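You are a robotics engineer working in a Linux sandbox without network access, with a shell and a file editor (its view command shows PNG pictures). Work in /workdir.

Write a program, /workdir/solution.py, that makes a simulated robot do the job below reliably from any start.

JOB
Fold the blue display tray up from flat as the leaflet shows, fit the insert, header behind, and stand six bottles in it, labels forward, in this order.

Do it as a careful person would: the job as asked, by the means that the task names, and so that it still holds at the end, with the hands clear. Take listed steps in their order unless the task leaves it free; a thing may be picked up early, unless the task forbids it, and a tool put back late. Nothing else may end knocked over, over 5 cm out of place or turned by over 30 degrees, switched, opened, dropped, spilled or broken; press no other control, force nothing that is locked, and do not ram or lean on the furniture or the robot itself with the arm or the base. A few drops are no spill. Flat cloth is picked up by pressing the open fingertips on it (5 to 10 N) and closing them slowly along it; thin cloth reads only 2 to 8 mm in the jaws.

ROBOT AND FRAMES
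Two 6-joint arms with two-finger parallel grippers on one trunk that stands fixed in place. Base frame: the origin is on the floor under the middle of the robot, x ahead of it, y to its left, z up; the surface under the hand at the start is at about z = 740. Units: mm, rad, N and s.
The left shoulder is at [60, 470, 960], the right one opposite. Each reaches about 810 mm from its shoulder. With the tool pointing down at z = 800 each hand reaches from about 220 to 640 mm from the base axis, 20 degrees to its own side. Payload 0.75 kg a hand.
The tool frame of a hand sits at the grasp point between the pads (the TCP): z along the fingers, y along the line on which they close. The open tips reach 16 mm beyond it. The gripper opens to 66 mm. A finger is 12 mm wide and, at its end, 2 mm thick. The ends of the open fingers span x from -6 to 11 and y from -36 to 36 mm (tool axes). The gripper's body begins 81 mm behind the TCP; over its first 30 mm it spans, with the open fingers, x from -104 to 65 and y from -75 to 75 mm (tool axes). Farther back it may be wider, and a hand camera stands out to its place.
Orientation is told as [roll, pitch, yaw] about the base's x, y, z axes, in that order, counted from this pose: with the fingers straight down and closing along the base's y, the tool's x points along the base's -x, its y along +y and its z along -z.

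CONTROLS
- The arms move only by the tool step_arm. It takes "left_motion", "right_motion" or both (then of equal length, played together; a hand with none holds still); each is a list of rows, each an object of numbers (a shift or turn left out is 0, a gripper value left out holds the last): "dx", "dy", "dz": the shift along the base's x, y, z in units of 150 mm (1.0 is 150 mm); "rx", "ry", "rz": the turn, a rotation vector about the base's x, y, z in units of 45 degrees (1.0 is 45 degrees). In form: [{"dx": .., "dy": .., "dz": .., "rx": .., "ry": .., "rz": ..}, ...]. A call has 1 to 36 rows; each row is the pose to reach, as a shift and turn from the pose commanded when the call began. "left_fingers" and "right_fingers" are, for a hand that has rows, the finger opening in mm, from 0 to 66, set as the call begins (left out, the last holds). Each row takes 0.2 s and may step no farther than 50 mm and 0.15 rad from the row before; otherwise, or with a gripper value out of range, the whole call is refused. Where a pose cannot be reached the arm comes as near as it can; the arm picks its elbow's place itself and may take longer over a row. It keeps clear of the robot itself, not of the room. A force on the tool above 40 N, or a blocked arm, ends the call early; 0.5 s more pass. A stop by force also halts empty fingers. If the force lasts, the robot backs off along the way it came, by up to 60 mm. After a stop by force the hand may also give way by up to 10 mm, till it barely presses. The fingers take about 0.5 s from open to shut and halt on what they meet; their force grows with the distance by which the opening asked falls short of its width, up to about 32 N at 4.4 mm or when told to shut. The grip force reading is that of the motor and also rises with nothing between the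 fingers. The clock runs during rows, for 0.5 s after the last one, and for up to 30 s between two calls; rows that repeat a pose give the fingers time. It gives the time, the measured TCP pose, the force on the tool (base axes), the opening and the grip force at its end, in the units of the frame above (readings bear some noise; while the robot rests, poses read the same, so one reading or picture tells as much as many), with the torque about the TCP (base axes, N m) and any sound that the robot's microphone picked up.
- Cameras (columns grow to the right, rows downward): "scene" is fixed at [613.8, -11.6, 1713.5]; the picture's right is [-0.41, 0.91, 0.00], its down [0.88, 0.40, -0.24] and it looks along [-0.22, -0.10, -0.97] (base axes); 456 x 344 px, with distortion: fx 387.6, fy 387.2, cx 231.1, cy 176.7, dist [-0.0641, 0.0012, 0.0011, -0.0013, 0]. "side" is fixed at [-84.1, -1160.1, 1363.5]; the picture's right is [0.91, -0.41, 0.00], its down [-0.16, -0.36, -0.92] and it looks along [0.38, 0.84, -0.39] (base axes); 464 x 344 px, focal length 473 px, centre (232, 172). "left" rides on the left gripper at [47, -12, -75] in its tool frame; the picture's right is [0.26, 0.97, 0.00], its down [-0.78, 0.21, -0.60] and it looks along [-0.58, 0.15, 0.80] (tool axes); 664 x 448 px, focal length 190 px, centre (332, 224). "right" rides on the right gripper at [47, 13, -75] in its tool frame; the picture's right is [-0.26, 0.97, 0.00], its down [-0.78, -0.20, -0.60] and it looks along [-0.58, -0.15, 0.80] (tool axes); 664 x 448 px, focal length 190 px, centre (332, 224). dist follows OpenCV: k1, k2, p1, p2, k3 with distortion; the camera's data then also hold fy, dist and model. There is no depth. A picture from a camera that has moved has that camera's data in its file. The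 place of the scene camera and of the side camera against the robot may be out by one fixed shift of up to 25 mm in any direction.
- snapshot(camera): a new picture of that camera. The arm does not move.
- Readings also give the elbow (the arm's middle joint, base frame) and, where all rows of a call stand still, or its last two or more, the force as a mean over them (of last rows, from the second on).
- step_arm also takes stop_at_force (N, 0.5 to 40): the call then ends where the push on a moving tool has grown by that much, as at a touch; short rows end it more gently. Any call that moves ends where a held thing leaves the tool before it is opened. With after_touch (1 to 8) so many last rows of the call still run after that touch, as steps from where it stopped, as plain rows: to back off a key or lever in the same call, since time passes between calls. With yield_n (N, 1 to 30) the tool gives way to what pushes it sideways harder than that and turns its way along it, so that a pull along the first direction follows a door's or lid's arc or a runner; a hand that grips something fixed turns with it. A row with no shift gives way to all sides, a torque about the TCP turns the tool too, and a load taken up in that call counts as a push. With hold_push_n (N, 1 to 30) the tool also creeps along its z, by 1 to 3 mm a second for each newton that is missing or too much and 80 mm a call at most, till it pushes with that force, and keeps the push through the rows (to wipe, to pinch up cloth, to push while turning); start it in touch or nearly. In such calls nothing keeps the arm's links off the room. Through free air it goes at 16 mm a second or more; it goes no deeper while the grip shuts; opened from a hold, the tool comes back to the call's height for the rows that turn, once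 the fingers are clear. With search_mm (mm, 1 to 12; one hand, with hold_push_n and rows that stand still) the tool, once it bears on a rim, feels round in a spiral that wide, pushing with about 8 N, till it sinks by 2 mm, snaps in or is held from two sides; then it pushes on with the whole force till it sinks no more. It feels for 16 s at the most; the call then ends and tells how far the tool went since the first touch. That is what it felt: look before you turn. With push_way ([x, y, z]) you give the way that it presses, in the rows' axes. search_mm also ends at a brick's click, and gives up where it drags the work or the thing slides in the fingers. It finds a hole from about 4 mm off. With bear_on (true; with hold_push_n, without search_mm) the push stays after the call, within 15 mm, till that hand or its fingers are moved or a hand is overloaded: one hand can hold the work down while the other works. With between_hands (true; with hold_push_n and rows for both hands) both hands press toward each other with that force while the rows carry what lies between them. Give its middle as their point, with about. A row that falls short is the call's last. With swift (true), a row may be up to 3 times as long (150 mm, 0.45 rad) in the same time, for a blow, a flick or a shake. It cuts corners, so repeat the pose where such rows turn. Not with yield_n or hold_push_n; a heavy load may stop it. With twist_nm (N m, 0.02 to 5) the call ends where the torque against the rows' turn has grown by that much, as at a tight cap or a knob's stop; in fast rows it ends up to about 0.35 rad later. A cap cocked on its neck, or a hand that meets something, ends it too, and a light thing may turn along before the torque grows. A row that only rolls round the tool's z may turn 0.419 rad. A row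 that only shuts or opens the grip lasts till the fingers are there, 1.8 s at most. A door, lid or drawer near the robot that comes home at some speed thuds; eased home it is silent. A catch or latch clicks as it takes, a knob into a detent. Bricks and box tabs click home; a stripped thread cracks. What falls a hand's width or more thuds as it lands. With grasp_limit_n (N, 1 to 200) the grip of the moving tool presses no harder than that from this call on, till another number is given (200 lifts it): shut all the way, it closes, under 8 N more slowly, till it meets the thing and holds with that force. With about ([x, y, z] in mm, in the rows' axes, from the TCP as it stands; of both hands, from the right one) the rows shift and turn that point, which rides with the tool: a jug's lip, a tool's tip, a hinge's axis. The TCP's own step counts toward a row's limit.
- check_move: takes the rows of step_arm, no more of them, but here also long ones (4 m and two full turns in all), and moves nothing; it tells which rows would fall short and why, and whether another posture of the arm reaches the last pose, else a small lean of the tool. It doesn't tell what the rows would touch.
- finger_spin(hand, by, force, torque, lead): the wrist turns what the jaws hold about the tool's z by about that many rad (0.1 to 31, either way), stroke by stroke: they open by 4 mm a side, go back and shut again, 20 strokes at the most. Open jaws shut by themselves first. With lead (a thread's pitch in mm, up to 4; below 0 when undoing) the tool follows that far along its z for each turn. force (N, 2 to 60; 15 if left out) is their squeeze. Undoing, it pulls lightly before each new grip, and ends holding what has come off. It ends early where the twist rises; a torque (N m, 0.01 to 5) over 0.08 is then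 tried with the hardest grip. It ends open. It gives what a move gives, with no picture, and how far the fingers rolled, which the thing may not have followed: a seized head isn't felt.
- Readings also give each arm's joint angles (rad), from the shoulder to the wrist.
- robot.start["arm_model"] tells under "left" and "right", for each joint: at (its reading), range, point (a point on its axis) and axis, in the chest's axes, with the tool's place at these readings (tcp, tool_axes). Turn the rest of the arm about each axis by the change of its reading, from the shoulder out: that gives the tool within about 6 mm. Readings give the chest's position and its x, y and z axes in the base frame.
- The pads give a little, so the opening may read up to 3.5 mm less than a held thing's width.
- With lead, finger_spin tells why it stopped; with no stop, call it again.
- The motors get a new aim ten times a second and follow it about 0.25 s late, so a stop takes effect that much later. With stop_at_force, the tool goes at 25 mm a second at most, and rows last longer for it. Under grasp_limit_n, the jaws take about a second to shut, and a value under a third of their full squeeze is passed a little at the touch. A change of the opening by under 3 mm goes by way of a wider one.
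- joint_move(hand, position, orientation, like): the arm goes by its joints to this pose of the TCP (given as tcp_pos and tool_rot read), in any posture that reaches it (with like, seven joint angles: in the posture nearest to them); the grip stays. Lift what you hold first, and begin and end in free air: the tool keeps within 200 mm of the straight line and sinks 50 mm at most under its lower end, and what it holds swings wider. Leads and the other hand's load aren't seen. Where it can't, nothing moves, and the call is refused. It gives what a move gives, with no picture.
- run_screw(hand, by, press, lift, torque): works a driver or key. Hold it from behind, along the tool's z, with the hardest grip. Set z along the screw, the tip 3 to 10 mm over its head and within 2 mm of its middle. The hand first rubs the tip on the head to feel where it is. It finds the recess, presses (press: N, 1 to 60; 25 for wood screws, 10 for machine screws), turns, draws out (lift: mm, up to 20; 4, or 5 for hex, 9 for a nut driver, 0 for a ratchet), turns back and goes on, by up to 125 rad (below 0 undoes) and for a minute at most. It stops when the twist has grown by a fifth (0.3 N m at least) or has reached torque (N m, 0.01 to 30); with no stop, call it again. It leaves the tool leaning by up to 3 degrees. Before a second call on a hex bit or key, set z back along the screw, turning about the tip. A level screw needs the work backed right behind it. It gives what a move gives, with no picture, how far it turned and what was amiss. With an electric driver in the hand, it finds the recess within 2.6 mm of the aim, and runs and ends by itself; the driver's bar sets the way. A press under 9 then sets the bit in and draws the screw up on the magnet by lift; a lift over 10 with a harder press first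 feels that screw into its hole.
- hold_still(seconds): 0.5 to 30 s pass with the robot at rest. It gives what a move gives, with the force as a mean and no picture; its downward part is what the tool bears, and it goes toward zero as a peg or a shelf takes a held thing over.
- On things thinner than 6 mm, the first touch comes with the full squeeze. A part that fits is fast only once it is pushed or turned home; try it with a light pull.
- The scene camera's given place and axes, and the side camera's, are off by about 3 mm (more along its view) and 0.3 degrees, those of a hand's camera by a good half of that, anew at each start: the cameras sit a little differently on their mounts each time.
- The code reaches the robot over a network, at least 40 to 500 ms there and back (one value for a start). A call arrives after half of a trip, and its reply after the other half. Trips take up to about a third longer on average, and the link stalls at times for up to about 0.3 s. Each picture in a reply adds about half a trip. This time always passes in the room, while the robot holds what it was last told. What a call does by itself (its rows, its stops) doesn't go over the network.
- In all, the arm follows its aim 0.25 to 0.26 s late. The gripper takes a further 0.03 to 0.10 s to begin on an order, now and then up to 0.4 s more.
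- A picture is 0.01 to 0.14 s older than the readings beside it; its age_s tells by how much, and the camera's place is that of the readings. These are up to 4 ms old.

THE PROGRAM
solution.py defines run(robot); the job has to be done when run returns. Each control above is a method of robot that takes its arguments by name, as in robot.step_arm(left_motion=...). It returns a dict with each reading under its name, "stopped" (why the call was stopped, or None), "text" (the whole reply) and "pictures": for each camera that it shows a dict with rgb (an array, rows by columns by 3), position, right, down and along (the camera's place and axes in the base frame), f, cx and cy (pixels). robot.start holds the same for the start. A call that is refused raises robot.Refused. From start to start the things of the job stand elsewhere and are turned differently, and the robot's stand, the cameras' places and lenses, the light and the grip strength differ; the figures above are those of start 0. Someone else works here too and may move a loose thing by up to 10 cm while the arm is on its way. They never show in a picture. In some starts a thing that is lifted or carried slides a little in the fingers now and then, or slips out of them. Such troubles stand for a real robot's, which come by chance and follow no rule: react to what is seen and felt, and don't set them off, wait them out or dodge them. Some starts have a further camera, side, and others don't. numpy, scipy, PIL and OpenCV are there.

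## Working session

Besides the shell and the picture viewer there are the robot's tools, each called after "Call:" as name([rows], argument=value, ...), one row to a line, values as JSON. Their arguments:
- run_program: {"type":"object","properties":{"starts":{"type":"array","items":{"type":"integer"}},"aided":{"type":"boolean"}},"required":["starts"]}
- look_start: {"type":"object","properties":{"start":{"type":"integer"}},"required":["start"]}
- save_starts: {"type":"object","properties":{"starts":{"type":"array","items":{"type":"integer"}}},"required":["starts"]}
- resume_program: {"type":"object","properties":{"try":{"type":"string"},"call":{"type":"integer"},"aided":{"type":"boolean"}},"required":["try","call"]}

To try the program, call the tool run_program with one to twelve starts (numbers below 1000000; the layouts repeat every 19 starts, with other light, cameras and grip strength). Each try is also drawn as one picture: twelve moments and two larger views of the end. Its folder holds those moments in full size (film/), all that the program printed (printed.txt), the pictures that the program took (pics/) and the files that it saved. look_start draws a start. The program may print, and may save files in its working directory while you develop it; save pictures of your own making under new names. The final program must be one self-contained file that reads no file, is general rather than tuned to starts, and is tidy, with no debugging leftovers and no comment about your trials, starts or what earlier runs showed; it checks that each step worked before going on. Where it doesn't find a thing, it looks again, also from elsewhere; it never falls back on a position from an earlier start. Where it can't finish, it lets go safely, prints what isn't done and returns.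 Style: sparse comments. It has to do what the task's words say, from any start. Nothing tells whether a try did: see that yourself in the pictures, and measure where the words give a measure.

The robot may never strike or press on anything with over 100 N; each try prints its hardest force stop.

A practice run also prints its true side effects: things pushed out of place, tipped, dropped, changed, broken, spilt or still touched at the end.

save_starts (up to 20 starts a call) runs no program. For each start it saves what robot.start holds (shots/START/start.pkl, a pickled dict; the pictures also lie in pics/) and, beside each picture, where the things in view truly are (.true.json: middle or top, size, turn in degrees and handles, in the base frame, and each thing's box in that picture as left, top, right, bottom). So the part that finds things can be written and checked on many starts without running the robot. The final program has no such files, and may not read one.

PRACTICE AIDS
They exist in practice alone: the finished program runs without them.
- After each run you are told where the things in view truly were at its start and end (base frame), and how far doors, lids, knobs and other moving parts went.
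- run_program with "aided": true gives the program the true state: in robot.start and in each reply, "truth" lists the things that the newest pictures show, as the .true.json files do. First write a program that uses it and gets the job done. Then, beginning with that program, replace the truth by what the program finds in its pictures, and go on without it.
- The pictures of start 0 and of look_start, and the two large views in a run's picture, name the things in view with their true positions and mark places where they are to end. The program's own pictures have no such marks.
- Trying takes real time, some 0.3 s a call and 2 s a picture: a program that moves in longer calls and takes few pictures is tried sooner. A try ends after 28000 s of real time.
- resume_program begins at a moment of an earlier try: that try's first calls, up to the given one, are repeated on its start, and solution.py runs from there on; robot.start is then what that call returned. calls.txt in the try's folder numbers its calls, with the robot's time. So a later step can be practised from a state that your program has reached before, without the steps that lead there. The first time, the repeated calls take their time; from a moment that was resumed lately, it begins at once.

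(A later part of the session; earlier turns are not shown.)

Call:
run_program(starts=[436,437,438,439,440,441,442,443,444,445,446,447])

```text
start 436: the program ran to its end; ended at 1105 s after 606 calls; force stops 0; side effects: none; picture: runs/075_start436/film.png
truly, at the start (base frame, mm): blue display tray middle [463.0, -83.0, 741.0], turned -119.0 degrees; white display insert middle [674.0, -340.0, 802.0], turned 25.0 degrees; syrup bottle middle [390.0, 133.0, 788.0], turned -84.0 degrees; syrup bottle middle [336.0, 219.0, 788.0], turned 42.0 degrees; syrup bottle middle [464.0, 224.0, 788.0], turned -104.0 degrees; syrup bottle middle [466.0, 340.0, 788.0], turned -17.0 degrees; syrup bottle middle [569.0, 216.0, 788.0], turned -150.0 degrees; syrup bottle middle [593.0, 327.0, 788.0], turned 50.0 degrees; blue display tray right front ear middle [337.0, -143.0, 741.0], turned to -0.0 degrees (shut 90.0, open 0.0); blue display tray front wall middle [391.0, -43.0, 741.0], turned to -0.0 degrees (shut 90.0, open 0.0); blue display tray left front ear middle [448.0, 56.0, 741.0], turned to -0.0 degrees (shut 90.0, open 0.0); blue display tray right outer wall middle [407.0, -183.0, 741.0], turned to 0.0 degrees (shut 90.0, open 0.0); blue display tray right wall top middle [395.0, -206.0, 741.0], turned to -0.0 degrees (shut 90.0, open 0.0); blue display tray right inner wall middle [382.0, -228.0, 741.0], turned to -0.0 degrees (shut 90.0, open 0.0); blue display tray left inner wall middle [543.0, 62.0, 741.0], turned to -0.0 degrees (shut 90.0, open 0.0); blue display tray left wall top middle [531.0, 40.0, 741.0], turned to -0.0 degrees (shut 90.0, open 0.0)
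truly, at the end (base frame, mm): blue display tray middle [359.0, 46.0, 741.0], turned -88.0 degrees; white display insert middle [358.0, 47.0, 804.0], turned -88.0 degrees; syrup bottle middle [329.0, 46.0, 790.0], turned -87.0 degrees; syrup bottle middle [332.0, -8.0, 790.0], turned -87.0 degrees; syrup bottle middle [380.0, -7.0, 790.0], turned -86.0 degrees; syrup bottle middle [377.0, 49.0, 790.0], turned -86.0 degrees; syrup bottle middle [328.0, 100.0, 790.0], turned -88.0 degrees; syrup bottle middle [375.0, 103.0, 790.0], turned -87.0 degrees
truly, parts that move: blue display tray right front ear turns from 90 (shut) to 0 (open) degrees: -0 at the start, -7.7 to 145.5 on the way, 89.5 at the end; blue display tray front wall turns from 90 (shut) to 0 (open) degrees: -0 at the start, -0 to 144.7 on the way, 88.3 at the end; blue display tray left front ear turns from 90 (shut) to 0 (open) degrees: -0 at the start, -7.7 to 144.5 on the way, 89.5 at the end; blue display tray right outer wall turns from 90 (shut) to 0 (open) degrees: 0 at the start, 0 to 90.6 on the way, 89.4 at the end; blue display tray right wall top turns from 90 (shut) to 0 (open) degrees: -0 at the start, -0 to 104.1 on the way, 89.7 at the end; blue display tray right inner wall turns from 90 (shut) to 0 (open) degrees: -0 at the start, -0 to 107.3 on the way, 90.7 at the end; blue display tray left inner wall turns from 90 (shut) to 0 (open) degrees: -0 at the start, -0 to 107.7 on the way, 90.3 at the end; blue display tray left wall top turns from 90 (shut) to 0 (open) degrees: -0 at the start, -0.1 to 103.6 on the way, 89.5 at the end
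Done.

start 437: the program ran to its end; ended at 1020 s after 541 calls; force stops 0; side effects: none; picture: runs/075_start437/film.png
truly, at the start (base frame, mm): blue display tray middle [449.0, -164.0, 741.0], turned -97.0 degrees; white display insert middle [513.0, -486.0, 802.0], turned -10.0 degrees; syrup bottle middle [333.0, 90.0, 788.0], turned -47.0 degrees; syrup bottle middle [307.0, 179.0, 788.0], turned -117.0 degrees; syrup bottle middle [365.0, 22.0, 788.0], turned -98.0 degrees; syrup bottle middle [389.0, 241.0, 788.0], turned -47.0 degrees; syrup bottle middle [461.0, 117.0, 788.0], turned -118.0 degrees; syrup bottle middle [585.0, 130.0, 788.0], turned -80.0 degrees; blue display tray right front ear middle [355.0, -267.0, 741.0], turned to -0.0 degrees (shut 90.0, open 0.0); blue display tray front wall middle [367.0, -154.0, 741.0], turned to -0.0 degrees (shut 90.0, open 0.0); blue display tray right outer wall middle [435.0, -278.0, 741.0], turned to 0.0 degrees (shut 90.0, open 0.0); blue display tray right wall top middle [431.0, -303.0, 741.0], turned to -0.0 degrees (shut 90.0, open 0.0); blue display tray right inner wall middle [428.0, -329.0, 741.0], turned to -0.0 degrees (shut 90.0, open 0.0); blue display tray left front ear middle [383.0, -41.0, 741.0], turned to -0.0 degrees (shut 90.0, open 0.0); blue display tray right back ear middle [515.0, -287.0, 741.0], turned to -0.0 degrees (shut 90.0, open 0.0); blue display tray back wall middle [530.0, -174.0, 741.0], turned to -0.0 degrees (shut 90.0, open 0.0)
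truly, at the end (base frame, mm): blue display tray middle [358.0, 38.0, 741.0], turned -89.0 degrees; white display insert middle [360.0, 38.0, 804.0], turned -89.0 degrees; syrup bottle middle [332.0, 37.0, 790.0], turned -89.0 degrees; syrup bottle middle [333.0, -16.0, 790.0], turned -89.0 degrees; syrup bottle middle [330.0, 91.0, 790.0], turned -88.0 degrees; syrup bottle middle [379.0, -16.0, 790.0], turned -90.0 degrees; syrup bottle middle [380.0, 37.0, 790.0], turned -89.0 degrees; syrup bottle middle [380.0, 91.0, 790.0], turned -91.0 degrees
truly, parts that move: blue display tray right front ear turns from 90 (shut) to 0 (open) degrees: -0 at the start, -6.4 to 145.5 on the way, 89.5 at the end; blue display tray front wall turns from 90 (shut) to 0 (open) degrees: -0 at the start, -0 to 143.7 on the way, 88.2 at the end; blue display tray right outer wall turns from 90 (shut) to 0 (open) degrees: 0 at the start, 0 to 90.6 on the way, 89.4 at the end; blue display tray right wall top turns from 90 (shut) to 0 (open) degrees: -0 at the start, -0 to 104.1 on the way, 88.8 at the end; blue display tray right inner wall turns from 90 (shut) to 0 (open) degrees: -0 at the start, -0 to 107.4 on the way, 91.6 at the end; blue display tray left front ear turns from 90 (shut) to 0 (open) degrees: -0 at the start, -6.4 to 144.9 on the way, 89.5 at the end; blue display tray right back ear turns from 90 (shut) to 0 (open) degrees: -0 at the start, -10.1 to 146.3 on the way, 89.5 at the end; blue display tray back wall turns from 90 (shut) to 0 (open) degrees: -0 at the start, -0 to 146 on the way, 86.3 at the end
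Done.

start 438: the program ran to its end; ended at 1039 s after 567 calls; force stops 0; side effects: none; picture: runs/075_start438/film.png
truly, at the start (base frame, mm): blue display tray middle [447.0, -121.0, 741.0], turned -140.0 degrees; white display insert middle [419.0, -531.0, 802.0], turned -169.0 degrees; syrup bottle middle [362.0, 156.0, 788.0], turned -33.0 degrees; syrup bottle middle [283.0, 243.0, 788.0], turned 30.0 degrees; syrup bottle middle [585.0, 173.0, 788.0], turned -69.0 degrees; syrup bottle middle [390.0, 253.0, 788.0], turned -1.0 degrees; syrup bottle middle [575.0, 79.0, 788.0], turned -123.0 degrees; syrup bottle middle [553.0, 294.0, 788.0], turned -173.0 degrees; blue display tray right front ear middle [308.0, -134.0, 741.0], turned to -0.0 degrees (shut 90.0, open 0.0); blue display tray front wall middle [394.0, -59.0, 741.0], turned to -0.0 degrees (shut 90.0, open 0.0); blue display tray right outer wall middle [359.0, -196.0, 741.0], turned to 0.0 degrees (shut 90.0, open 0.0); blue display tray right wall top middle [340.0, -212.0, 741.0], turned to -0.0 degrees (shut 90.0, open 0.0); blue display tray right inner wall middle [320.0, -229.0, 741.0], turned to -0.0 degrees (shut 90.0, open 0.0); blue display tray right back ear middle [412.0, -257.0, 741.0], turned to -0.0 degrees (shut 90.0, open 0.0); blue display tray left front ear middle [481.0, 14.0, 741.0], turned to -0.0 degrees (shut 90.0, open 0.0); blue display tray back wall middle [500.0, -184.0, 741.0], turned to -0.0 degrees (shut 90.0, open 0.0)
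truly, at the end (base frame, mm): blue display tray middle [345.0, 44.0, 741.0], turned -89.0 degrees; white display insert middle [345.0, 45.0, 804.0], turned -89.0 degrees; syrup bottle middle [364.0, 45.0, 790.0], turned -89.0 degrees; syrup bottle middle [318.0, -10.0, 790.0], turned -87.0 degrees; syrup bottle middle [314.0, 98.0, 790.0], turned -88.0 degrees; syrup bottle middle [365.0, -8.0, 790.0], turned -87.0 degrees; syrup bottle middle [315.0, 45.0, 790.0], turned -92.0 degrees; syrup bottle middle [363.0, 98.0, 790.0], turned -88.0 degrees
truly, parts that move: blue display tray right front ear turns from 90 (shut) to 0 (open) degrees: -0 at the start, -7.2 to 146 on the way, 89.5 at the end; blue display tray front wall turns from 90 (shut) to 0 (open) degrees: -0 at the start, -0 to 144.5 on the way, 88.5 at the end; blue display tray right outer wall turns from 90 (shut) to 0 (open) degrees: 0 at the start, 0 to 90.6 on the way, 89.4 at the end; blue display tray right wall top turns from 90 (shut) to 0 (open) degrees: -0 at the start, -0 to 104.4 on the way, 88.2 at the end; blue display tray right inner wall turns from 90 (shut) to 0 (open) degrees: -0 at the start, -0 to 106.9 on the way, 92.3 at the end; blue display tray right back ear turns from 90 (shut) to 0 (open) degrees: -0 at the start, -9.3 to 146.1 on the way, 89.5 at the end; blue display tray left front ear turns from 90 (shut) to 0 (open) degrees: -0 at the start, -7.2 to 143.5 on the way, 89.5 at the end; blue display tray back wall turns from 90 (shut) to 0 (open) degrees: -0 at the start, -0 to 145.6 on the way, 86.1 at the end
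Done.

start 439: the program ran to its end; ended at 1243 s after 606 calls; force stops 0; side effects: none; picture: runs/075_start439/film.png
truly, at the start (base frame, mm): blue display tray middle [374.0, -244.0, 741.0], turned -88.0 degrees; white display insert middle [387.0, -651.0, 802.0], turned 35.0 degrees; syrup bottle middle [293.0, -35.0, 788.0], turned -30.0 degrees; syrup bottle middle [276.0, 55.0, 788.0], turned -134.0 degrees; syrup bottle middle [383.0, 18.0, 788.0], turned -87.0 degrees; syrup bottle middle [382.0, 132.0, 788.0], turned -2.0 degrees; syrup bottle middle [479.0, 1.0, 788.0], turned -113.0 degrees; syrup bottle middle [587.0, 28.0, 788.0], turned -153.0 degrees; blue display tray front wall middle [292.0, -247.0, 741.0], turned to -0.0 degrees (shut 90.0, open 0.0); blue display tray back wall middle [456.0, -241.0, 741.0], turned to -0.0 degrees (shut 90.0, open 0.0); blue display tray left outer wall middle [370.0, -130.0, 741.0], turned to 0.0 degrees (shut 90.0, open 0.0); blue display tray left front ear middle [289.0, -133.0, 741.0], turned to -0.0 degrees (shut 90.0, open 0.0); blue display tray right outer wall middle [378.0, -359.0, 741.0], turned to 0.0 degrees (shut 90.0, open 0.0); blue display tray right front ear middle [298.0, -361.0, 741.0], turned to 0.0 degrees (shut 90.0, open 0.0); blue display tray left wall top middle [369.0, -104.0, 741.0], turned to -0.0 degrees (shut 90.0, open 0.0); blue display tray right wall top middle [379.0, -384.0, 741.0], turned to -0.0 degrees (shut 90.0, open 0.0)
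truly, at the end (base frame, mm): blue display tray middle [355.0, 40.0, 741.0], turned -89.0 degrees; white display insert middle [355.0, 41.0, 804.0], turned -89.0 degrees; syrup bottle middle [325.0, 96.0, 790.0], turned -85.0 degrees; syrup bottle middle [376.0, -13.0, 790.0], turned -89.0 degrees; syrup bottle middle [374.0, 40.0, 790.0], turned -92.0 degrees; syrup bottle middle [327.0, -14.0, 790.0], turned -89.0 degrees; syrup bottle middle [327.0, 41.0, 790.0], turned -87.0 degrees; syrup bottle middle [373.0, 94.0, 790.0], turned -88.0 degrees; grey closure tray middle [405.0, 840.0, 746.0], turned -90.0 degrees
truly, parts that move: blue display tray front wall turns from 90 (shut) to 0 (open) degrees: -0 at the start, -0 to 144.8 on the way, 88.2 at the end; blue display tray back wall turns from 90 (shut) to 0 (open) degrees: -0 at the start, -0 to 146.4 on the way, 86.4 at the end; blue display tray left outer wall turns from 90 (shut) to 0 (open) degrees: 0 at the start, -0.2 to 90.6 on the way, 89.4 at the end; blue display tray left front ear turns from 90 (shut) to 0 (open) degrees: -0 at the start, -7.7 to 144.2 on the way, 89.5 at the end; blue display tray right outer wall turns from 90 (shut) to 0 (open) degrees: 0 at the start, 0 to 90.6 on the way, 89.4 at the end; blue display tray right front ear turns from 90 (shut) to 0 (open) degrees: 0 at the start, -7.7 to 145.8 on the way, 89.5 at the end; blue display tray left wall top turns from 90 (shut) to 0 (open) degrees: -0 at the start, -0.1 to 103.4 on the way, 88.9 at the end; blue display tray right wall top turns from 90 (shut) to 0 (open) degrees: -0 at the start, -0.1 to 104.6 on the way, 88 at the end
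the insert: the insert is not where it was
Done.

start 440: the program ran to its end; ended at 1089 s after 593 calls; force stops 0; side effects: none; picture: runs/075_start440/film.png
truly, at the start (base frame, mm): blue display tray middle [487.0, -70.0, 741.0], turned -87.0 degrees; white display insert middle [516.0, -433.0, 802.0], turned 2.0 degrees; syrup bottle middle [324.0, 217.0, 788.0], turned -32.0 degrees; syrup bottle middle [388.0, 225.0, 788.0], turned -173.0 degrees; syrup bottle middle [580.0, 168.0, 788.0], turned -96.0 degrees; syrup bottle middle [357.0, 319.0, 788.0], turned 163.0 degrees; syrup bottle middle [515.0, 201.0, 788.0], turned -149.0 degrees; syrup bottle middle [532.0, 288.0, 788.0], turned 38.0 degrees; blue display tray front wall middle [405.0, -74.0, 741.0], turned to -0.0 degrees (shut 90.0, open 0.0); blue display tray left front ear middle [401.0, 40.0, 741.0], turned to -0.0 degrees (shut 90.0, open 0.0); blue display tray right front ear middle [411.0, -188.0, 741.0], turned to 0.0 degrees (shut 90.0, open 0.0); blue display tray left outer wall middle [481.0, 44.0, 741.0], turned to 0.0 degrees (shut 90.0, open 0.0); blue display tray left wall top middle [480.0, 70.0, 741.0], turned to -0.0 degrees (shut 90.0, open 0.0); blue display tray right outer wall middle [492.0, -185.0, 741.0], turned to 0.0 degrees (shut 90.0, open 0.0); blue display tray left inner wall middle [479.0, 95.0, 741.0], turned to -0.0 degrees (shut 90.0, open 0.0); blue display tray right wall top middle [493.0, -210.0, 741.0], turned to -0.0 degrees (shut 90.0, open 0.0)
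truly, at the end (base frame, mm): blue display tray middle [349.0, 41.0, 741.0], turned -90.0 degrees; white display insert middle [349.0, 42.0, 804.0], turned -90.0 degrees; syrup bottle middle [368.0, 41.0, 790.0], turned -92.0 degrees; syrup bottle middle [320.0, -12.0, 790.0], turned -89.0 degrees; syrup bottle middle [320.0, 95.0, 790.0], turned -90.0 degrees; syrup bottle middle [368.0, -13.0, 790.0], turned -89.0 degrees; syrup bottle middle [369.0, 95.0, 790.0], turned -89.0 degrees; syrup bottle middle [320.0, 42.0, 790.0], turned -88.0 degrees
truly, parts that move: blue display tray front wall turns from 90 (shut) to 0 (open) degrees: -0 at the start, -0 to 145 on the way, 88.2 at the end; blue display tray left front ear turns from 90 (shut) to 0 (open) degrees: -0 at the start, -8.2 to 144.3 on the way, 89.5 at the end; blue display tray right front ear turns from 90 (shut) to 0 (open) degrees: 0 at the start, -8.2 to 145.2 on the way, 89.5 at the end; blue display tray left outer wall turns from 90 (shut) to 0 (open) degrees: 0 at the start, -0.2 to 90.6 on the way, 89.4 at the end; blue display tray left wall top turns from 90 (shut) to 0 (open) degrees: -0 at the start, -0.1 to 104 on the way, 88 at the end; blue display tray right outer wall turns from 90 (shut) to 0 (open) degrees: 0 at the start, 0 to 90.6 on the way, 89.4 at the end; blue display tray left inner wall turns from 90 (shut) to 0 (open) degrees: -0 at the start, -0.1 to 107.6 on the way, 92 at the end; blue display tray right wall top turns from 90 (shut) to 0 (open) degrees: -0 at the start, -0.1 to 104.2 on the way, 88.1 at the end
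Done.

start 441: the program ran to its end; ended at 1131 s after 561 calls; force stops 0; side effects: none; picture: runs/075_start441/film.png
truly, at the start (base frame, mm): blue display tray middle [424.0, -107.0, 741.0], turned -84.0 degrees; white display insert middle [396.0, -412.0, 802.0], turned 28.0 degrees; syrup bottle middle [298.0, 174.0, 788.0], turned -61.0 degrees; syrup bottle middle [319.0, 246.0, 788.0], turned -152.0 degrees; syrup bottle middle [439.0, 161.0, 788.0], turned -57.0 degrees; syrup bottle middle [381.0, 287.0, 788.0], turned 0.0 degrees; syrup bottle middle [623.0, 112.0, 788.0], turned -94.0 degrees; syrup bottle middle [612.0, 194.0, 788.0], turned -169.0 degrees; blue display tray front wall middle [342.0, -116.0, 741.0], turned to -0.0 degrees (shut 90.0, open 0.0); blue display tray right front ear middle [357.0, -229.0, 741.0], turned to 0.0 degrees (shut 90.0, open 0.0); blue display tray left front ear middle [332.0, -2.0, 741.0], turned to -0.0 degrees (shut 90.0, open 0.0); blue display tray right outer wall middle [437.0, -221.0, 741.0], turned to 0.0 degrees (shut 90.0, open 0.0); blue display tray left outer wall middle [412.0, 7.0, 741.0], turned to 0.0 degrees (shut 90.0, open 0.0); blue display tray right wall top middle [439.0, -246.0, 741.0], turned to -0.0 degrees (shut 90.0, open 0.0); blue display tray left wall top middle [409.0, 33.0, 741.0], turned to -0.0 degrees (shut 90.0, open 0.0); blue display tray back wall middle [506.0, -98.0, 741.0], turned to -0.0 degrees (shut 90.0, open 0.0)
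truly, at the end (base frame, mm): blue display tray middle [351.0, 47.0, 741.0], turned -89.0 degrees; white display insert middle [352.0, 48.0, 804.0], turned -89.0 degrees; syrup bottle middle [371.0, 49.0, 790.0], turned -87.0 degrees; syrup bottle middle [324.0, -6.0, 790.0], turned -87.0 degrees; syrup bottle middle [323.0, 48.0, 790.0], turned -87.0 degrees; syrup bottle middle [371.0, -4.0, 790.0], turned -87.0 degrees; syrup bottle middle [369.0, 102.0, 790.0], turned -88.0 degrees; syrup bottle middle [323.0, 102.0, 790.0], turned -87.0 degrees
truly, parts that move: blue display tray front wall turns from 90 (shut) to 0 (open) degrees: -0 at the start, -0 to 144.3 on the way, 88.1 at the end; blue display tray right front ear turns from 90 (shut) to 0 (open) degrees: 0 at the start, -7 to 145.7 on the way, 89.5 at the end; blue display tray left front ear turns from 90 (shut) to 0 (open) degrees: -0 at the start, -6.9 to 144.3 on the way, 89.5 at the end; blue display tray right outer wall turns from 90 (shut) to 0 (open) degrees: 0 at the start, 0 to 90.6 on the way, 89.4 at the end; blue display tray left outer wall turns from 90 (shut) to 0 (open) degrees: 0 at the start, 0 to 90.6 on the way, 89.4 at the end; blue display tray right wall top turns from 90 (shut) to 0 (open) degrees: -0 at the start, -0.2 to 104 on the way, 89.6 at the end; blue display tray left wall top turns from 90 (shut) to 0 (open) degrees: -0 at the start, -0.1 to 104.2 on the way, 89.3 at the end; blue display tray back wall turns from 90 (shut) to 0 (open) degrees: -0 at the start, -0 to 146.1 on the way, 86.5 at the end
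Done.

start 442: the program ran to its end; ended at 1201 s after 612 calls; force stops 1, the hardest at 40 N; side effects: none; picture: runs/075_start442/film.png
truly, at the start (base frame, mm): blue display tray middle [429.0, -68.0, 741.0], turned 117.0 degrees; white display insert middle [364.0, -347.0, 802.0], turned 59.0 degrees; syrup bottle middle [329.0, 148.0, 788.0], turned -84.0 degrees; syrup bottle middle [331.0, 258.0, 788.0], turned -9.0 degrees; syrup bottle middle [412.0, 170.0, 788.0], turned -115.0 degrees; syrup bottle middle [426.0, 268.0, 788.0], turned -26.0 degrees; syrup bottle middle [526.0, 172.0, 788.0], turned -162.0 degrees; syrup bottle middle [616.0, 200.0, 788.0], turned -29.0 degrees; blue display tray back wall middle [355.0, -104.0, 741.0], turned to -0.0 degrees (shut 90.0, open 0.0); blue display tray right back ear middle [306.0, -2.0, 741.0], turned to -0.0 degrees (shut 90.0, open 0.0); blue display tray left back ear middle [408.0, -206.0, 741.0], turned to 0.0 degrees (shut 90.0, open 0.0); blue display tray right outer wall middle [378.0, 35.0, 741.0], turned to 0.0 degrees (shut 90.0, open 0.0); blue display tray right inner wall middle [355.0, 81.0, 741.0], turned to -0.0 degrees (shut 90.0, open 0.0); blue display tray right wall top middle [366.0, 58.0, 741.0], turned to -0.0 degrees (shut 90.0, open 0.0); blue display tray left outer wall middle [480.0, -170.0, 741.0], turned to 0.0 degrees (shut 90.0, open 0.0); blue display tray right front ear middle [450.0, 70.0, 741.0], turned to -0.0 degrees (shut 90.0, open 0.0)
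truly, at the end (base frame, mm): blue display tray middle [361.0, 34.0, 741.0], turned -90.0 degrees; white display insert middle [363.0, 34.0, 804.0], turned -90.0 degrees; syrup bottle middle [383.0, 89.0, 790.0], turned -86.0 degrees; syrup bottle middle [382.0, -19.0, 790.0], turned -87.0 degrees; syrup bottle middle [335.0, -20.0, 790.0], turned -89.0 degrees; syrup bottle middle [383.0, 35.0, 790.0], turned -88.0 degrees; syrup bottle middle [335.0, 35.0, 790.0], turned -90.0 degrees; syrup bottle middle [335.0, 89.0, 790.0], turned -87.0 degrees
truly, parts that move: blue display tray back wall turns from 90 (shut) to 0 (open) degrees: -0 at the start, -0 to 144.5 on the way, 88.2 at the end; blue display tray right back ear turns from 90 (shut) to 0 (open) degrees: -0 at the start, -7.2 to 145 on the way, 89.5 at the end; blue display tray left back ear turns from 90 (shut) to 0 (open) degrees: 0 at the start, -7.2 to 145.9 on the way, 89.5 at the end; blue display tray right outer wall turns from 90 (shut) to 0 (open) degrees: 0 at the start, -0.1 to 90.6 on the way, 89.4 at the end; blue display tray right inner wall turns from 90 (shut) to 0 (open) degrees: -0 at the start, -0 to 107.8 on the way, 91.7 at the end; blue display tray right wall top turns from 90 (shut) to 0 (open) degrees: -0 at the start, -0.1 to 103.8 on the way, 88 at the end; blue display tray left outer wall turns from 90 (shut) to 0 (open) degrees: 0 at the start, 0 to 90.6 on the way, 89.4 at the end; blue display tray right front ear turns from 90 (shut) to 0 (open) degrees: -0 at the start, -10.2 to 146.3 on the way, 89.5 at the end
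squaring the blank: stopped in row 2 (right hand): the force on the tool passed its limit at 40 N (the readings are from after the stop); the commanded pose is now the measured one
Done.

start 443: the program ran to its end; ended at 1290 s after 614 calls; force stops 0; side effects: none; picture: runs/075_start443/film.png
truly, at the start (base frame, mm): blue display tray middle [395.0, -131.0, 741.0], turned -122.0 degrees; white display insert middle [357.0, -467.0, 802.0], turned 94.0 degrees; syrup bottle middle [311.0, 117.0, 788.0], turned -64.0 degrees; syrup bottle middle [231.0, 98.0, 788.0], turned -177.0 degrees; syrup bottle middle [372.0, 114.0, 788.0], turned -105.0 degrees; syrup bottle middle [349.0, 200.0, 788.0], turned 14.0 degrees; syrup bottle middle [485.0, 79.0, 788.0], turned -55.0 degrees; syrup bottle middle [475.0, 244.0, 788.0], turned 151.0 degrees; blue display tray left front ear middle [386.0, 8.0, 741.0], turned to -0.0 degrees (shut 90.0, open 0.0); blue display tray front wall middle [325.0, -88.0, 741.0], turned to -0.0 degrees (shut 90.0, open 0.0); blue display tray right front ear middle [266.0, -185.0, 741.0], turned to 0.0 degrees (shut 90.0, open 0.0); blue display tray left inner wall middle [482.0, 10.0, 741.0], turned to -0.0 degrees (shut 90.0, open 0.0); blue display tray right outer wall middle [334.0, -228.0, 741.0], turned to 0.0 degrees (shut 90.0, open 0.0); blue display tray left wall top middle [469.0, -12.0, 741.0], turned to -0.0 degrees (shut 90.0, open 0.0); blue display tray right wall top middle [321.0, -250.0, 741.0], turned to -0.0 degrees (shut 90.0, open 0.0); blue display tray left outer wall middle [455.0, -34.0, 741.0], turned to 0.0 degrees (shut 90.0, open 0.0)
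truly, at the end (base frame, mm): blue display tray middle [349.0, 37.0, 741.0], turned -90.0 degrees; white display insert middle [349.0, 36.0, 804.0], turned -90.0 degrees; syrup bottle middle [321.0, -17.0, 790.0], turned -89.0 degrees; syrup bottle middle [369.0, 90.0, 790.0], turned -90.0 degrees; syrup bottle middle [368.0, 35.0, 790.0], turned -91.0 degrees; syrup bottle middle [367.0, -17.0, 790.0], turned -90.0 degrees; syrup bottle middle [319.0, 90.0, 790.0], turned -91.0 degrees; syrup bottle middle [320.0, 38.0, 790.0], turned -89.0 degrees
truly, parts that move: blue display tray left front ear turns from 90 (shut) to 0 (open) degrees: -0 at the start, -7.3 to 144.8 on the way, 89.5 at the end; blue display tray front wall turns from 90 (shut) to 0 (open) degrees: -0 at the start, -0 to 144.5 on the way, 88.6 at the end; blue display tray right front ear turns from 90 (shut) to 0 (open) degrees: 0 at the start, -7.3 to 145.5 on the way, 89.5 at the end; blue display tray left inner wall turns from 90 (shut) to 0 (open) degrees: -0 at the start, -0 to 107.7 on the way, 91.2 at the end; blue display tray right outer wall turns from 90 (shut) to 0 (open) degrees: 0 at the start, 0 to 90.6 on the way, 89.4 at the end; blue display tray left wall top turns from 90 (shut) to 0 (open) degrees: -0 at the start, -0.1 to 104.1 on the way, 88.5 at the end; blue display tray right wall top turns from 90 (shut) to 0 (open) degrees: -0 at the start, -0 to 104 on the way, 88.4 at the end; blue display tray left outer wall turns from 90 (shut) to 0 (open) degrees: 0 at the start, -0.8 to 90.6 on the way, 89.4 at the end
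Done.

start 444: the program ran to its end; ended at 1042 s after 565 calls; force stops 0; side effects: none; picture: runs/075_start444/film.png
truly, at the start (base frame, mm): blue display tray middle [372.0, -79.0, 741.0], turned -107.0 degrees; white display insert middle [363.0, -361.0, 802.0], turned -154.0 degrees; syrup bottle middle [322.0, 219.0, 788.0], turned -23.0 degrees; syrup bottle middle [309.0, 347.0, 788.0], turned -106.0 degrees; syrup bottle middle [276.0, 135.0, 788.0], turned -48.0 degrees; syrup bottle middle [407.0, 328.0, 788.0], turned -1.0 degrees; syrup bottle middle [490.0, 148.0, 788.0], turned 137.0 degrees; syrup bottle middle [444.0, 239.0, 788.0], turned 156.0 degrees; blue display tray left inner wall middle [420.0, 80.0, 741.0], turned to -0.0 degrees (shut 90.0, open 0.0); blue display tray front wall middle [293.0, -55.0, 741.0], turned to -0.0 degrees (shut 90.0, open 0.0); blue display tray left front ear middle [327.0, 53.0, 741.0], turned to -0.0 degrees (shut 90.0, open 0.0); blue display tray left wall top middle [412.0, 55.0, 741.0], turned to -0.0 degrees (shut 90.0, open 0.0); blue display tray left outer wall middle [405.0, 31.0, 741.0], turned to 0.0 degrees (shut 90.0, open 0.0); blue display tray right front ear middle [262.0, -165.0, 741.0], turned to -0.0 degrees (shut 90.0, open 0.0); blue display tray right outer wall middle [339.0, -188.0, 741.0], turned to 0.0 degrees (shut 90.0, open 0.0); blue display tray right wall top middle [331.0, -213.0, 741.0], turned to -0.0 degrees (shut 90.0, open 0.0)
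truly, at the end (base frame, mm): blue display tray middle [350.0, 39.0, 741.0], turned -89.0 degrees; white display insert middle [351.0, 40.0, 804.0], turned -88.0 degrees; syrup bottle middle [323.0, 39.0, 790.0], turned -89.0 degrees; syrup bottle middle [324.0, -16.0, 790.0], turned -88.0 degrees; syrup bottle middle [369.0, 93.0, 790.0], turned -86.0 degrees; syrup bottle middle [372.0, -14.0, 790.0], turned -89.0 degrees; syrup bottle middle [321.0, 92.0, 790.0], turned -87.0 degrees; syrup bottle middle [369.0, 41.0, 790.0], turned -87.0 degrees
truly, parts that move: blue display tray left inner wall turns from 90 (shut) to 0 (open) degrees: -0 at the start, -0 to 107.5 on the way, 90.7 at the end; blue display tray front wall turns from 90 (shut) to 0 (open) degrees: -0 at the start, -0 to 144.1 on the way, 88.5 at the end; blue display tray left front ear turns from 90 (shut) to 0 (open) degrees: -0 at the start, -6.5 to 145.4 on the way, 89.5 at the end; blue display tray left wall top turns from 90 (shut) to 0 (open) degrees: -0 at the start, -0.1 to 104.3 on the way, 89.2 at the end; blue display tray left outer wall turns from 90 (shut) to 0 (open) degrees: 0 at the start, -0.1 to 90.6 on the way, 89.4 at the end; blue display tray right front ear turns from 90 (shut) to 0 (open) degrees: -0 at the start, -6.9 to 144.7 on the way, 89.5 at the end; blue display tray right outer wall turns from 90 (shut) to 0 (open) degrees: 0 at the start, 0 to 90.6 on the way, 89.4 at the end; blue display tray right wall top turns from 90 (shut) to 0 (open) degrees: -0 at the start, -0 to 104.1 on the way, 89 at the end
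Done.

start 445: the program ran to its end; ended at 1103 s after 554 calls; force stops 0; side effects: none; picture: runs/075_start445/film.png
truly, at the start (base frame, mm): blue display tray middle [431.0, -119.0, 741.0], turned -96.0 degrees; white display insert middle [450.0, -433.0, 802.0], turned -112.0 degrees; syrup bottle middle [298.0, 90.0, 788.0], turned -77.0 degrees; syrup bottle middle [361.0, 284.0, 788.0], turned -139.0 degrees; syrup bottle middle [366.0, 184.0, 788.0], turned -61.0 degrees; syrup bottle middle [434.0, 257.0, 788.0], turned -177.0 degrees; syrup bottle middle [602.0, 107.0, 788.0], turned -98.0 degrees; syrup bottle middle [527.0, 156.0, 788.0], turned -150.0 degrees; blue display tray front wall middle [349.0, -111.0, 741.0], turned to -0.0 degrees (shut 90.0, open 0.0); blue display tray right front ear middle [339.0, -225.0, 741.0], turned to 0.0 degrees (shut 90.0, open 0.0); blue display tray right outer wall middle [419.0, -233.0, 741.0], turned to 0.0 degrees (shut 90.0, open 0.0); blue display tray right wall top middle [416.0, -259.0, 741.0], turned to -0.0 degrees (shut 90.0, open 0.0); blue display tray right inner wall middle [414.0, -284.0, 741.0], turned to -0.0 degrees (shut 90.0, open 0.0); blue display tray right back ear middle [499.0, -241.0, 741.0], turned to 0.0 degrees (shut 90.0, open 0.0); blue display tray back wall middle [512.0, -128.0, 741.0], turned to -0.0 degrees (shut 90.0, open 0.0); blue display tray left front ear middle [362.0, 2.0, 741.0], turned to -0.0 degrees (shut 90.0, open 0.0)
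truly, at the end (base frame, mm): blue display tray middle [350.0, 43.0, 741.0], turned -89.0 degrees; white display insert middle [352.0, 43.0, 804.0], turned -89.0 degrees; syrup bottle middle [370.0, 98.0, 790.0], turned -87.0 degrees; syrup bottle middle [324.0, -13.0, 790.0], turned -90.0 degrees; syrup bottle middle [371.0, -12.0, 790.0], turned -88.0 degrees; syrup bottle middle [371.0, 44.0, 790.0], turned -88.0 degrees; syrup bottle middle [323.0, 43.0, 790.0], turned -88.0 degrees; syrup bottle middle [323.0, 97.0, 790.0], turned -85.0 degrees
truly, parts that move: blue display tray front wall turns from 90 (shut) to 0 (open) degrees: -0 at the start, -0 to 144.4 on the way, 88.2 at the end; blue display tray right front ear turns from 90 (shut) to 0 (open) degrees: 0 at the start, -7.2 to 145.5 on the way, 89.5 at the end; blue display tray right outer wall turns from 90 (shut) to 0 (open) degrees: 0 at the start, 0 to 90.6 on the way, 89.4 at the end; blue display tray right wall top turns from 90 (shut) to 0 (open) degrees: -0 at the start, -0 to 104.3 on the way, 88.7 at the end; blue display tray right inner wall turns from 90 (shut) to 0 (open) degrees: -0 at the start, -0 to 108.4 on the way, 91.7 at the end; blue display tray right back ear turns from 90 (shut) to 0 (open) degrees: 0 at the start, -10.1 to 145.8 on the way, 89.5 at the end; blue display tray back wall turns from 90 (shut) to 0 (open) degrees: -0 at the start, -0 to 145.9 on the way, 86.2 at the end; blue display tray left front ear turns from 90 (shut) to 0 (open) degrees: -0 at the start, -7.1 to 145.7 on the way, 89.5 at the end
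Done.

start 446: the program ran to its end; ended at 1260 s after 664 calls; force stops 0; side effects: none; picture: runs/075_start446/film.png
truly, at the start (base frame, mm): blue display tray middle [464.0, -137.0, 741.0], turned 100.0 degrees; white display insert middle [409.0, -452.0, 802.0], turned 20.0 degrees; syrup bottle middle [289.0, 51.0, 788.0], turned -54.0 degrees; syrup bottle middle [310.0, 119.0, 788.0], turned -128.0 degrees; syrup bottle middle [554.0, 95.0, 788.0], turned -118.0 degrees; syrup bottle middle [444.0, 247.0, 788.0], turned -160.0 degrees; syrup bottle middle [423.0, 120.0, 788.0], turned -135.0 degrees; syrup bottle middle [509.0, 225.0, 788.0], turned -147.0 degrees; blue display tray right back ear middle [365.0, -39.0, 741.0], turned to -0.0 degrees (shut 90.0, open 0.0); blue display tray back wall middle [383.0, -152.0, 741.0], turned to -0.0 degrees (shut 90.0, open 0.0); blue display tray right outer wall middle [444.0, -25.0, 741.0], turned to 0.0 degrees (shut 90.0, open 0.0); blue display tray right wall top middle [440.0, 1.0, 741.0], turned to -0.0 degrees (shut 90.0, open 0.0); blue display tray right inner wall middle [435.0, 26.0, 741.0], turned to -0.0 degrees (shut 90.0, open 0.0); blue display tray left back ear middle [404.0, -263.0, 741.0], turned to 0.0 degrees (shut 90.0, open 0.0); blue display tray left outer wall middle [483.0, -250.0, 741.0], turned to 0.0 degrees (shut 90.0, open 0.0); blue display tray right front ear middle [524.0, -11.0, 741.0], turned to -0.0 degrees (shut 90.0, open 0.0)
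truly, at the end (base frame, mm): blue display tray middle [343.0, 40.0, 741.0], turned -90.0 degrees; white display insert middle [344.0, 42.0, 804.0], turned -91.0 degrees; syrup bottle middle [316.0, 95.0, 790.0], turned -87.0 degrees; syrup bottle middle [315.0, -12.0, 790.0], turned -89.0 degrees; syrup bottle middle [363.0, 96.0, 790.0], turned -89.0 degrees; syrup bottle middle [363.0, 42.0, 790.0], turned -88.0 degrees; syrup bottle middle [362.0, -12.0, 790.0], turned -89.0 degrees; syrup bottle middle [314.0, 42.0, 790.0], turned -89.0 degrees
truly, parts that move: blue display tray right back ear turns from 90 (shut) to 0 (open) degrees: -0 at the start, -7 to 143.4 on the way, 89.5 at the end; blue display tray back wall turns from 90 (shut) to 0 (open) degrees: -0 at the start, -0 to 144.3 on the way, 88 at the end; blue display tray right outer wall turns from 90 (shut) to 0 (open) degrees: 0 at the start, 0 to 90.6 on the way, 89.4 at the end; blue display tray right wall top turns from 90 (shut) to 0 (open) degrees: -0 at the start, -0.1 to 104.1 on the way, 88.5 at the end; blue display tray right inner wall turns from 90 (shut) to 0 (open) degrees: -0 at the start, -0 to 107.5 on the way, 91.2 at the end; blue display tray left back ear turns from 90 (shut) to 0 (open) degrees: 0 at the start, -7 to 144.4 on the way, 89.5 at the end; blue display tray left outer wall turns from 90 (shut) to 0 (open) degrees: 0 at the start, 0 to 90.6 on the way, 89.4 at the end; blue display tray right front ear turns from 90 (shut) to 0 (open) degrees: -0 at the start, -8.9 to 145.7 on the way, 89.5 at the end
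the front wall: stopped in row 11 (right hand): the held thing left the tool; the commanded pose is now the measured one
Done.

start 447: the program ran to its end; ended at 1055 s after 589 calls; force stops 0; side effects: none; picture: runs/075_start447/film.png
truly, at the start (base frame, mm): blue display tray middle [438.0, -109.0, 741.0], turned -111.0 degrees; white display insert middle [441.0, -447.0, 802.0], turned -150.0 degrees; syrup bottle middle [292.0, 138.0, 788.0], turned -22.0 degrees; syrup bottle middle [350.0, 244.0, 788.0], turned -131.0 degrees; syrup bottle middle [388.0, 167.0, 788.0], turned -113.0 degrees; syrup bottle middle [418.0, 264.0, 788.0], turned 3.0 degrees; syrup bottle middle [565.0, 118.0, 788.0], turned -139.0 degrees; syrup bottle middle [521.0, 235.0, 788.0], turned -43.0 degrees; blue display tray front wall middle [361.0, -80.0, 741.0], turned to -0.0 degrees (shut 90.0, open 0.0); blue display tray right front ear middle [322.0, -187.0, 741.0], turned to 0.0 degrees (shut 90.0, open 0.0); blue display tray right outer wall middle [398.0, -216.0, 741.0], turned to 0.0 degrees (shut 90.0, open 0.0); blue display tray left front ear middle [402.0, 26.0, 741.0], turned to -0.0 degrees (shut 90.0, open 0.0); blue display tray right wall top middle [388.0, -240.0, 741.0], turned to -0.0 degrees (shut 90.0, open 0.0); blue display tray left outer wall middle [478.0, -2.0, 741.0], turned to 0.0 degrees (shut 90.0, open 0.0); blue display tray right inner wall middle [380.0, -264.0, 741.0], turned to -0.0 degrees (shut 90.0, open 0.0); blue display tray back wall middle [515.0, -138.0, 741.0], turned to -0.0 degrees (shut 90.0, open 0.0)
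truly, at the end (base frame, mm): blue display tray middle [358.0, 40.0, 741.0], turned -89.0 degrees; white display insert middle [360.0, 41.0, 804.0], turned -89.0 degrees; syrup bottle middle [378.0, 96.0, 790.0], turned -87.0 degrees; syrup bottle middle [332.0, -13.0, 790.0], turned -89.0 degrees; syrup bottle middle [380.0, -13.0, 790.0], turned -90.0 degrees; syrup bottle middle [380.0, 41.0, 790.0], turned -89.0 degrees; syrup bottle middle [331.0, 94.0, 790.0], turned -89.0 degrees; syrup bottle middle [332.0, 40.0, 790.0], turned -89.0 degrees
truly, parts that move: blue display tray front wall turns from 90 (shut) to 0 (open) degrees: -0 at the start, -0 to 144.7 on the way, 88.2 at the end; blue display tray right front ear turns from 90 (shut) to 0 (open) degrees: 0 at the start, -7.6 to 146 on the way, 89.5 at the end; blue display tray right outer wall turns from 90 (shut) to 0 (open) degrees: 0 at the start, 0 to 90.6 on the way, 89.4 at the end; blue display tray left front ear turns from 90 (shut) to 0 (open) degrees: -0 at the start, -7.6 to 145 on the way, 89.5 at the end; blue display tray right wall top turns from 90 (shut) to 0 (open) degrees: -0 at the start, -0 to 104.5 on the way, 88.7 at the end; blue display tray left outer wall turns from 90 (shut) to 0 (open) degrees: 0 at the start, 0 to 90.6 on the way, 89.4 at the end; blue display tray right inner wall turns from 90 (shut) to 0 (open) degrees: -0 at the start, -0 to 107.8 on the way, 91.7 at the end; blue display tray back wall turns from 90 (shut) to 0 (open) degrees: -0 at the start, -0 to 145.8 on the way, 86.2 at the end
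Done.
```

```bash
cd /workdir && cmp solution.py dev/solution_073.py && cmp solution.py runs/075_start447/solution.py && echo "same as the file that ran" && for d in runs/073_start* runs/075_start*; do echo "$d: $(cut -c1-110 $d/printed.txt | tr '\n' '|')"; done; echo; grep -nE "open\(|pickle|truth|np\.load|imread|imwrite|\blog\(" solution.py; grep -n "print(" solution.py; grep -n "^import\|^from" solution.py; grep -n "#" solution.py | cut -c1-140
```

```text
same as the file that ran
runs/073_start424: moving the bottles aside: stopped in row 3 (left hand): the held thing left the tool; the commanded pose is no|Done.|
runs/073_start425: moving the bottles aside: stopped in row 9 (left hand): the held thing left the tool; the commanded pose is no|Done.|
runs/073_start426: moving the insert aside: the insert is not where it was|Done.|
runs/073_start427: Done.|
runs/073_start428: moving the bottles aside: a fallen bottle is not where it was|Done.|
runs/073_start429: Done.|
runs/073_start430: Done.|
runs/073_start431: Done.|
runs/073_start432: Done.|
runs/073_start433: Done.|
runs/073_start434: the front wall: stopped in row 2 (left hand): the force on the tool passed its limit at 40 N (the readings are|Done.|
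runs/073_start435: Done.|
runs/075_start436: Done.|
runs/075_start437: Done.|
runs/075_start438: Done.|
runs/075_start439: the insert: the insert is not where it was|Done.|
runs/075_start440: Done.|
runs/075_start441: Done.|
runs/075_start442: squaring the blank: stopped in row 2 (right hand): the force on the tool passed its limit at 40 N (the reading|Done.|
runs/075_start443: Done.|
runs/075_start444: Done.|
runs/075_start445: Done.|
runs/075_start446: the front wall: stopped in row 11 (right hand): the held thing left the tool; the commanded pose is now the me|Done.|
runs/075_start447: Done.|

2122:                print(f"{name}: {problem}")
2148:    print("Not done: " + ", ".join(name for name, _ in steps) if steps else "Done.")
1:import contextlib
2:import copy
3:import functools
4:import itertools
6:import numpy as np
7:import cv2
8:from scipy.ndimage import map_coordinates
9:from scipy.optimize import least_squares
10:from scipy.spatial.transform import Rotation
71:# ---------------------------------------------------------------- kinematics
124:# joint zeros, sag under the arm's weight, tool offset, base offset
137:# ---------------------------------------------------------------- cameras
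285:# ---------------------------------------------------------------- hands
454:# ---------------------------------------------------------------- the tray as a hinged model
625:# ---------------------------------------------------------------- bottles
723:# ---------------------------------------------------------------- the insert
807:# ---------------------------------------------------------------- the flat blank
881:# ---------------------------------------------------------------- moving
965:# ---------------------------------------------------------------- folding
1470:# ---------------------------------------------------------------- handling bottles
1844:# ---------------------------------------------------------------- handling the insert
1967:# ---------------------------------------------------------------- the job
```

View /workdir/runs/075_start446/film.png

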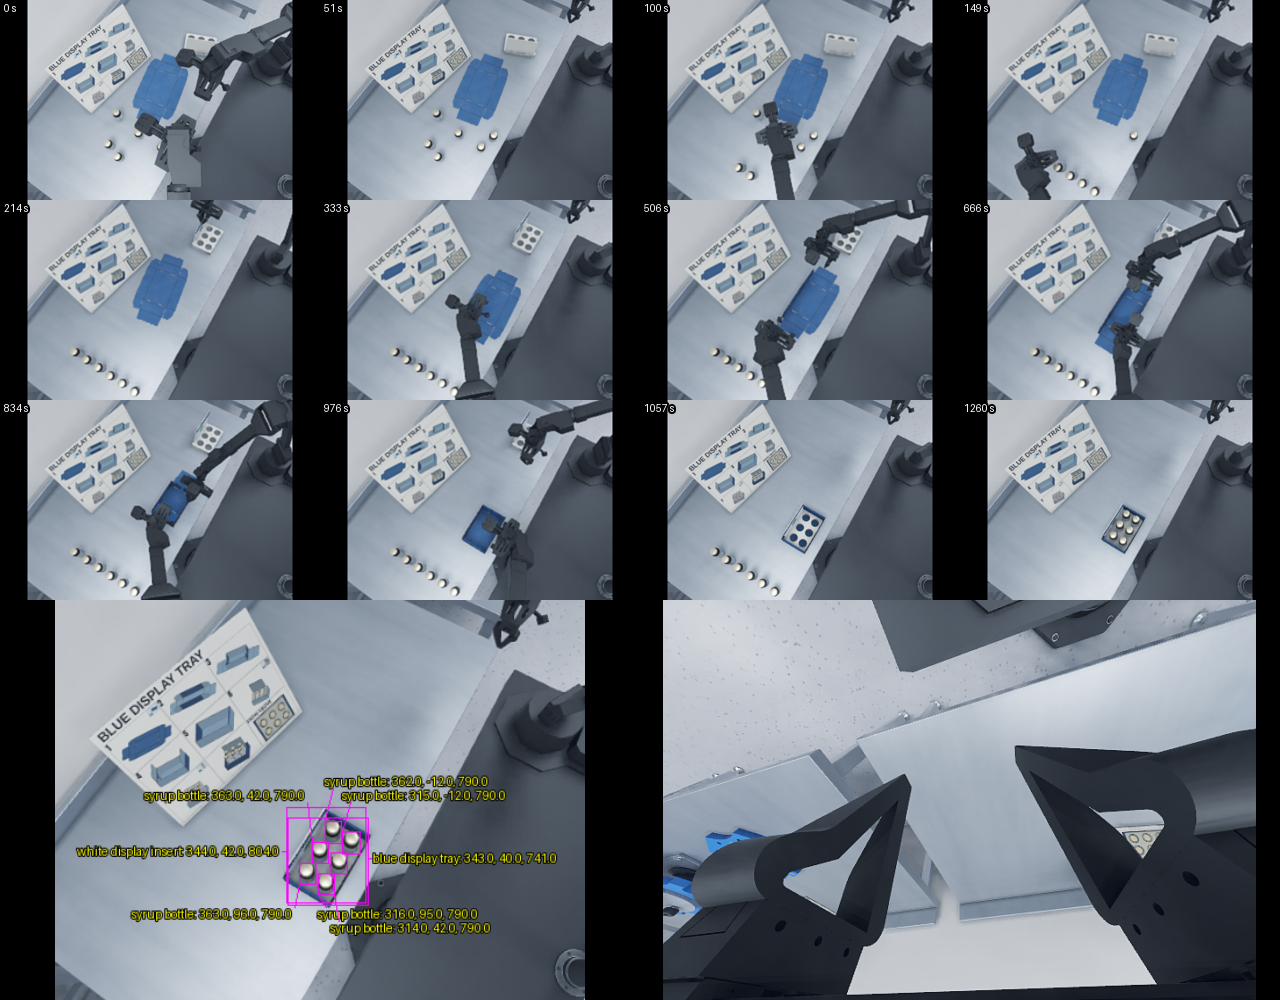

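View /workdir/runs/075_start442/film.png

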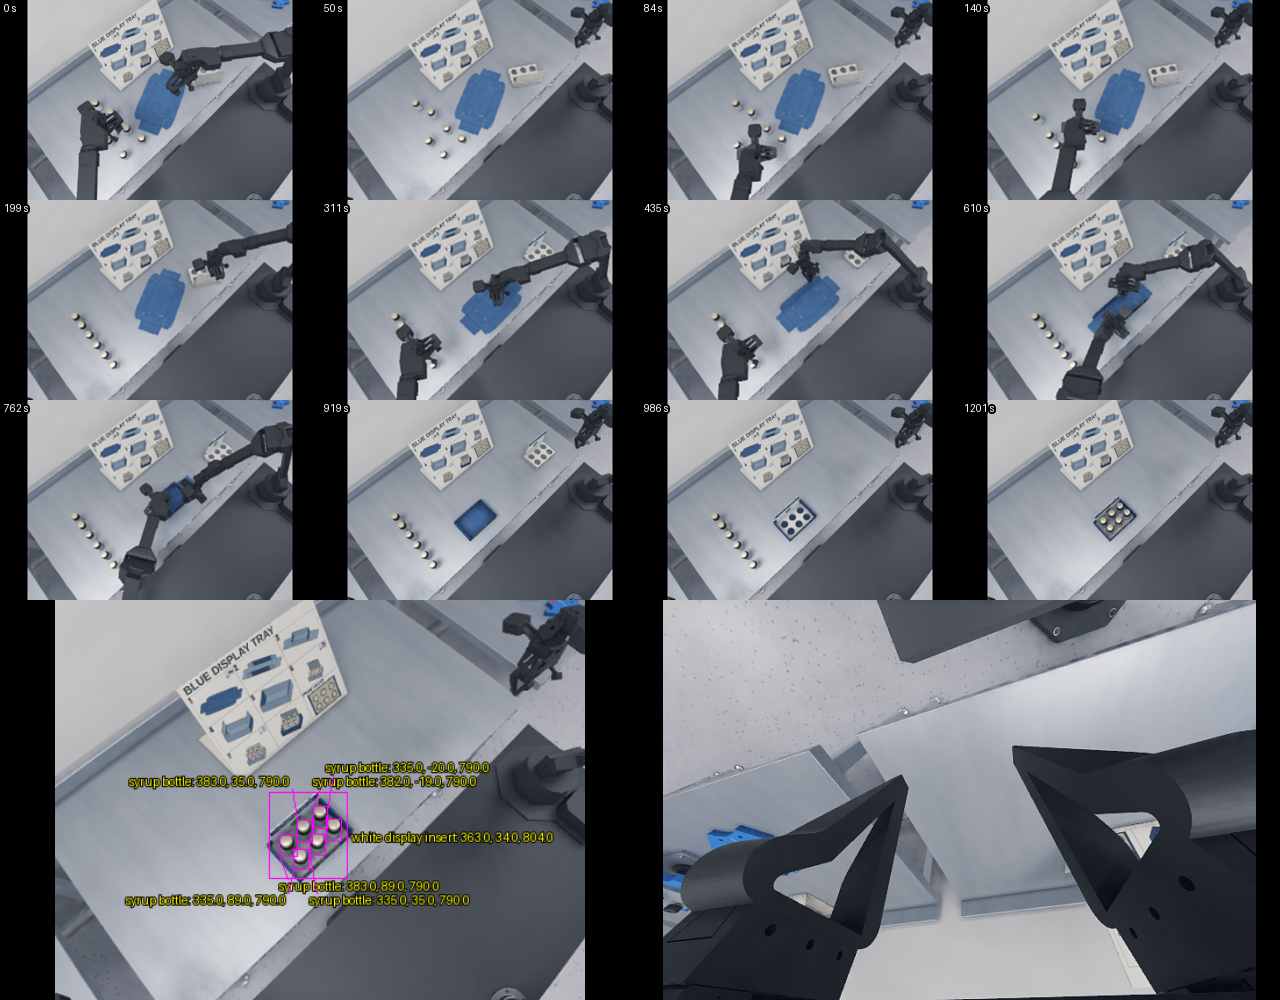

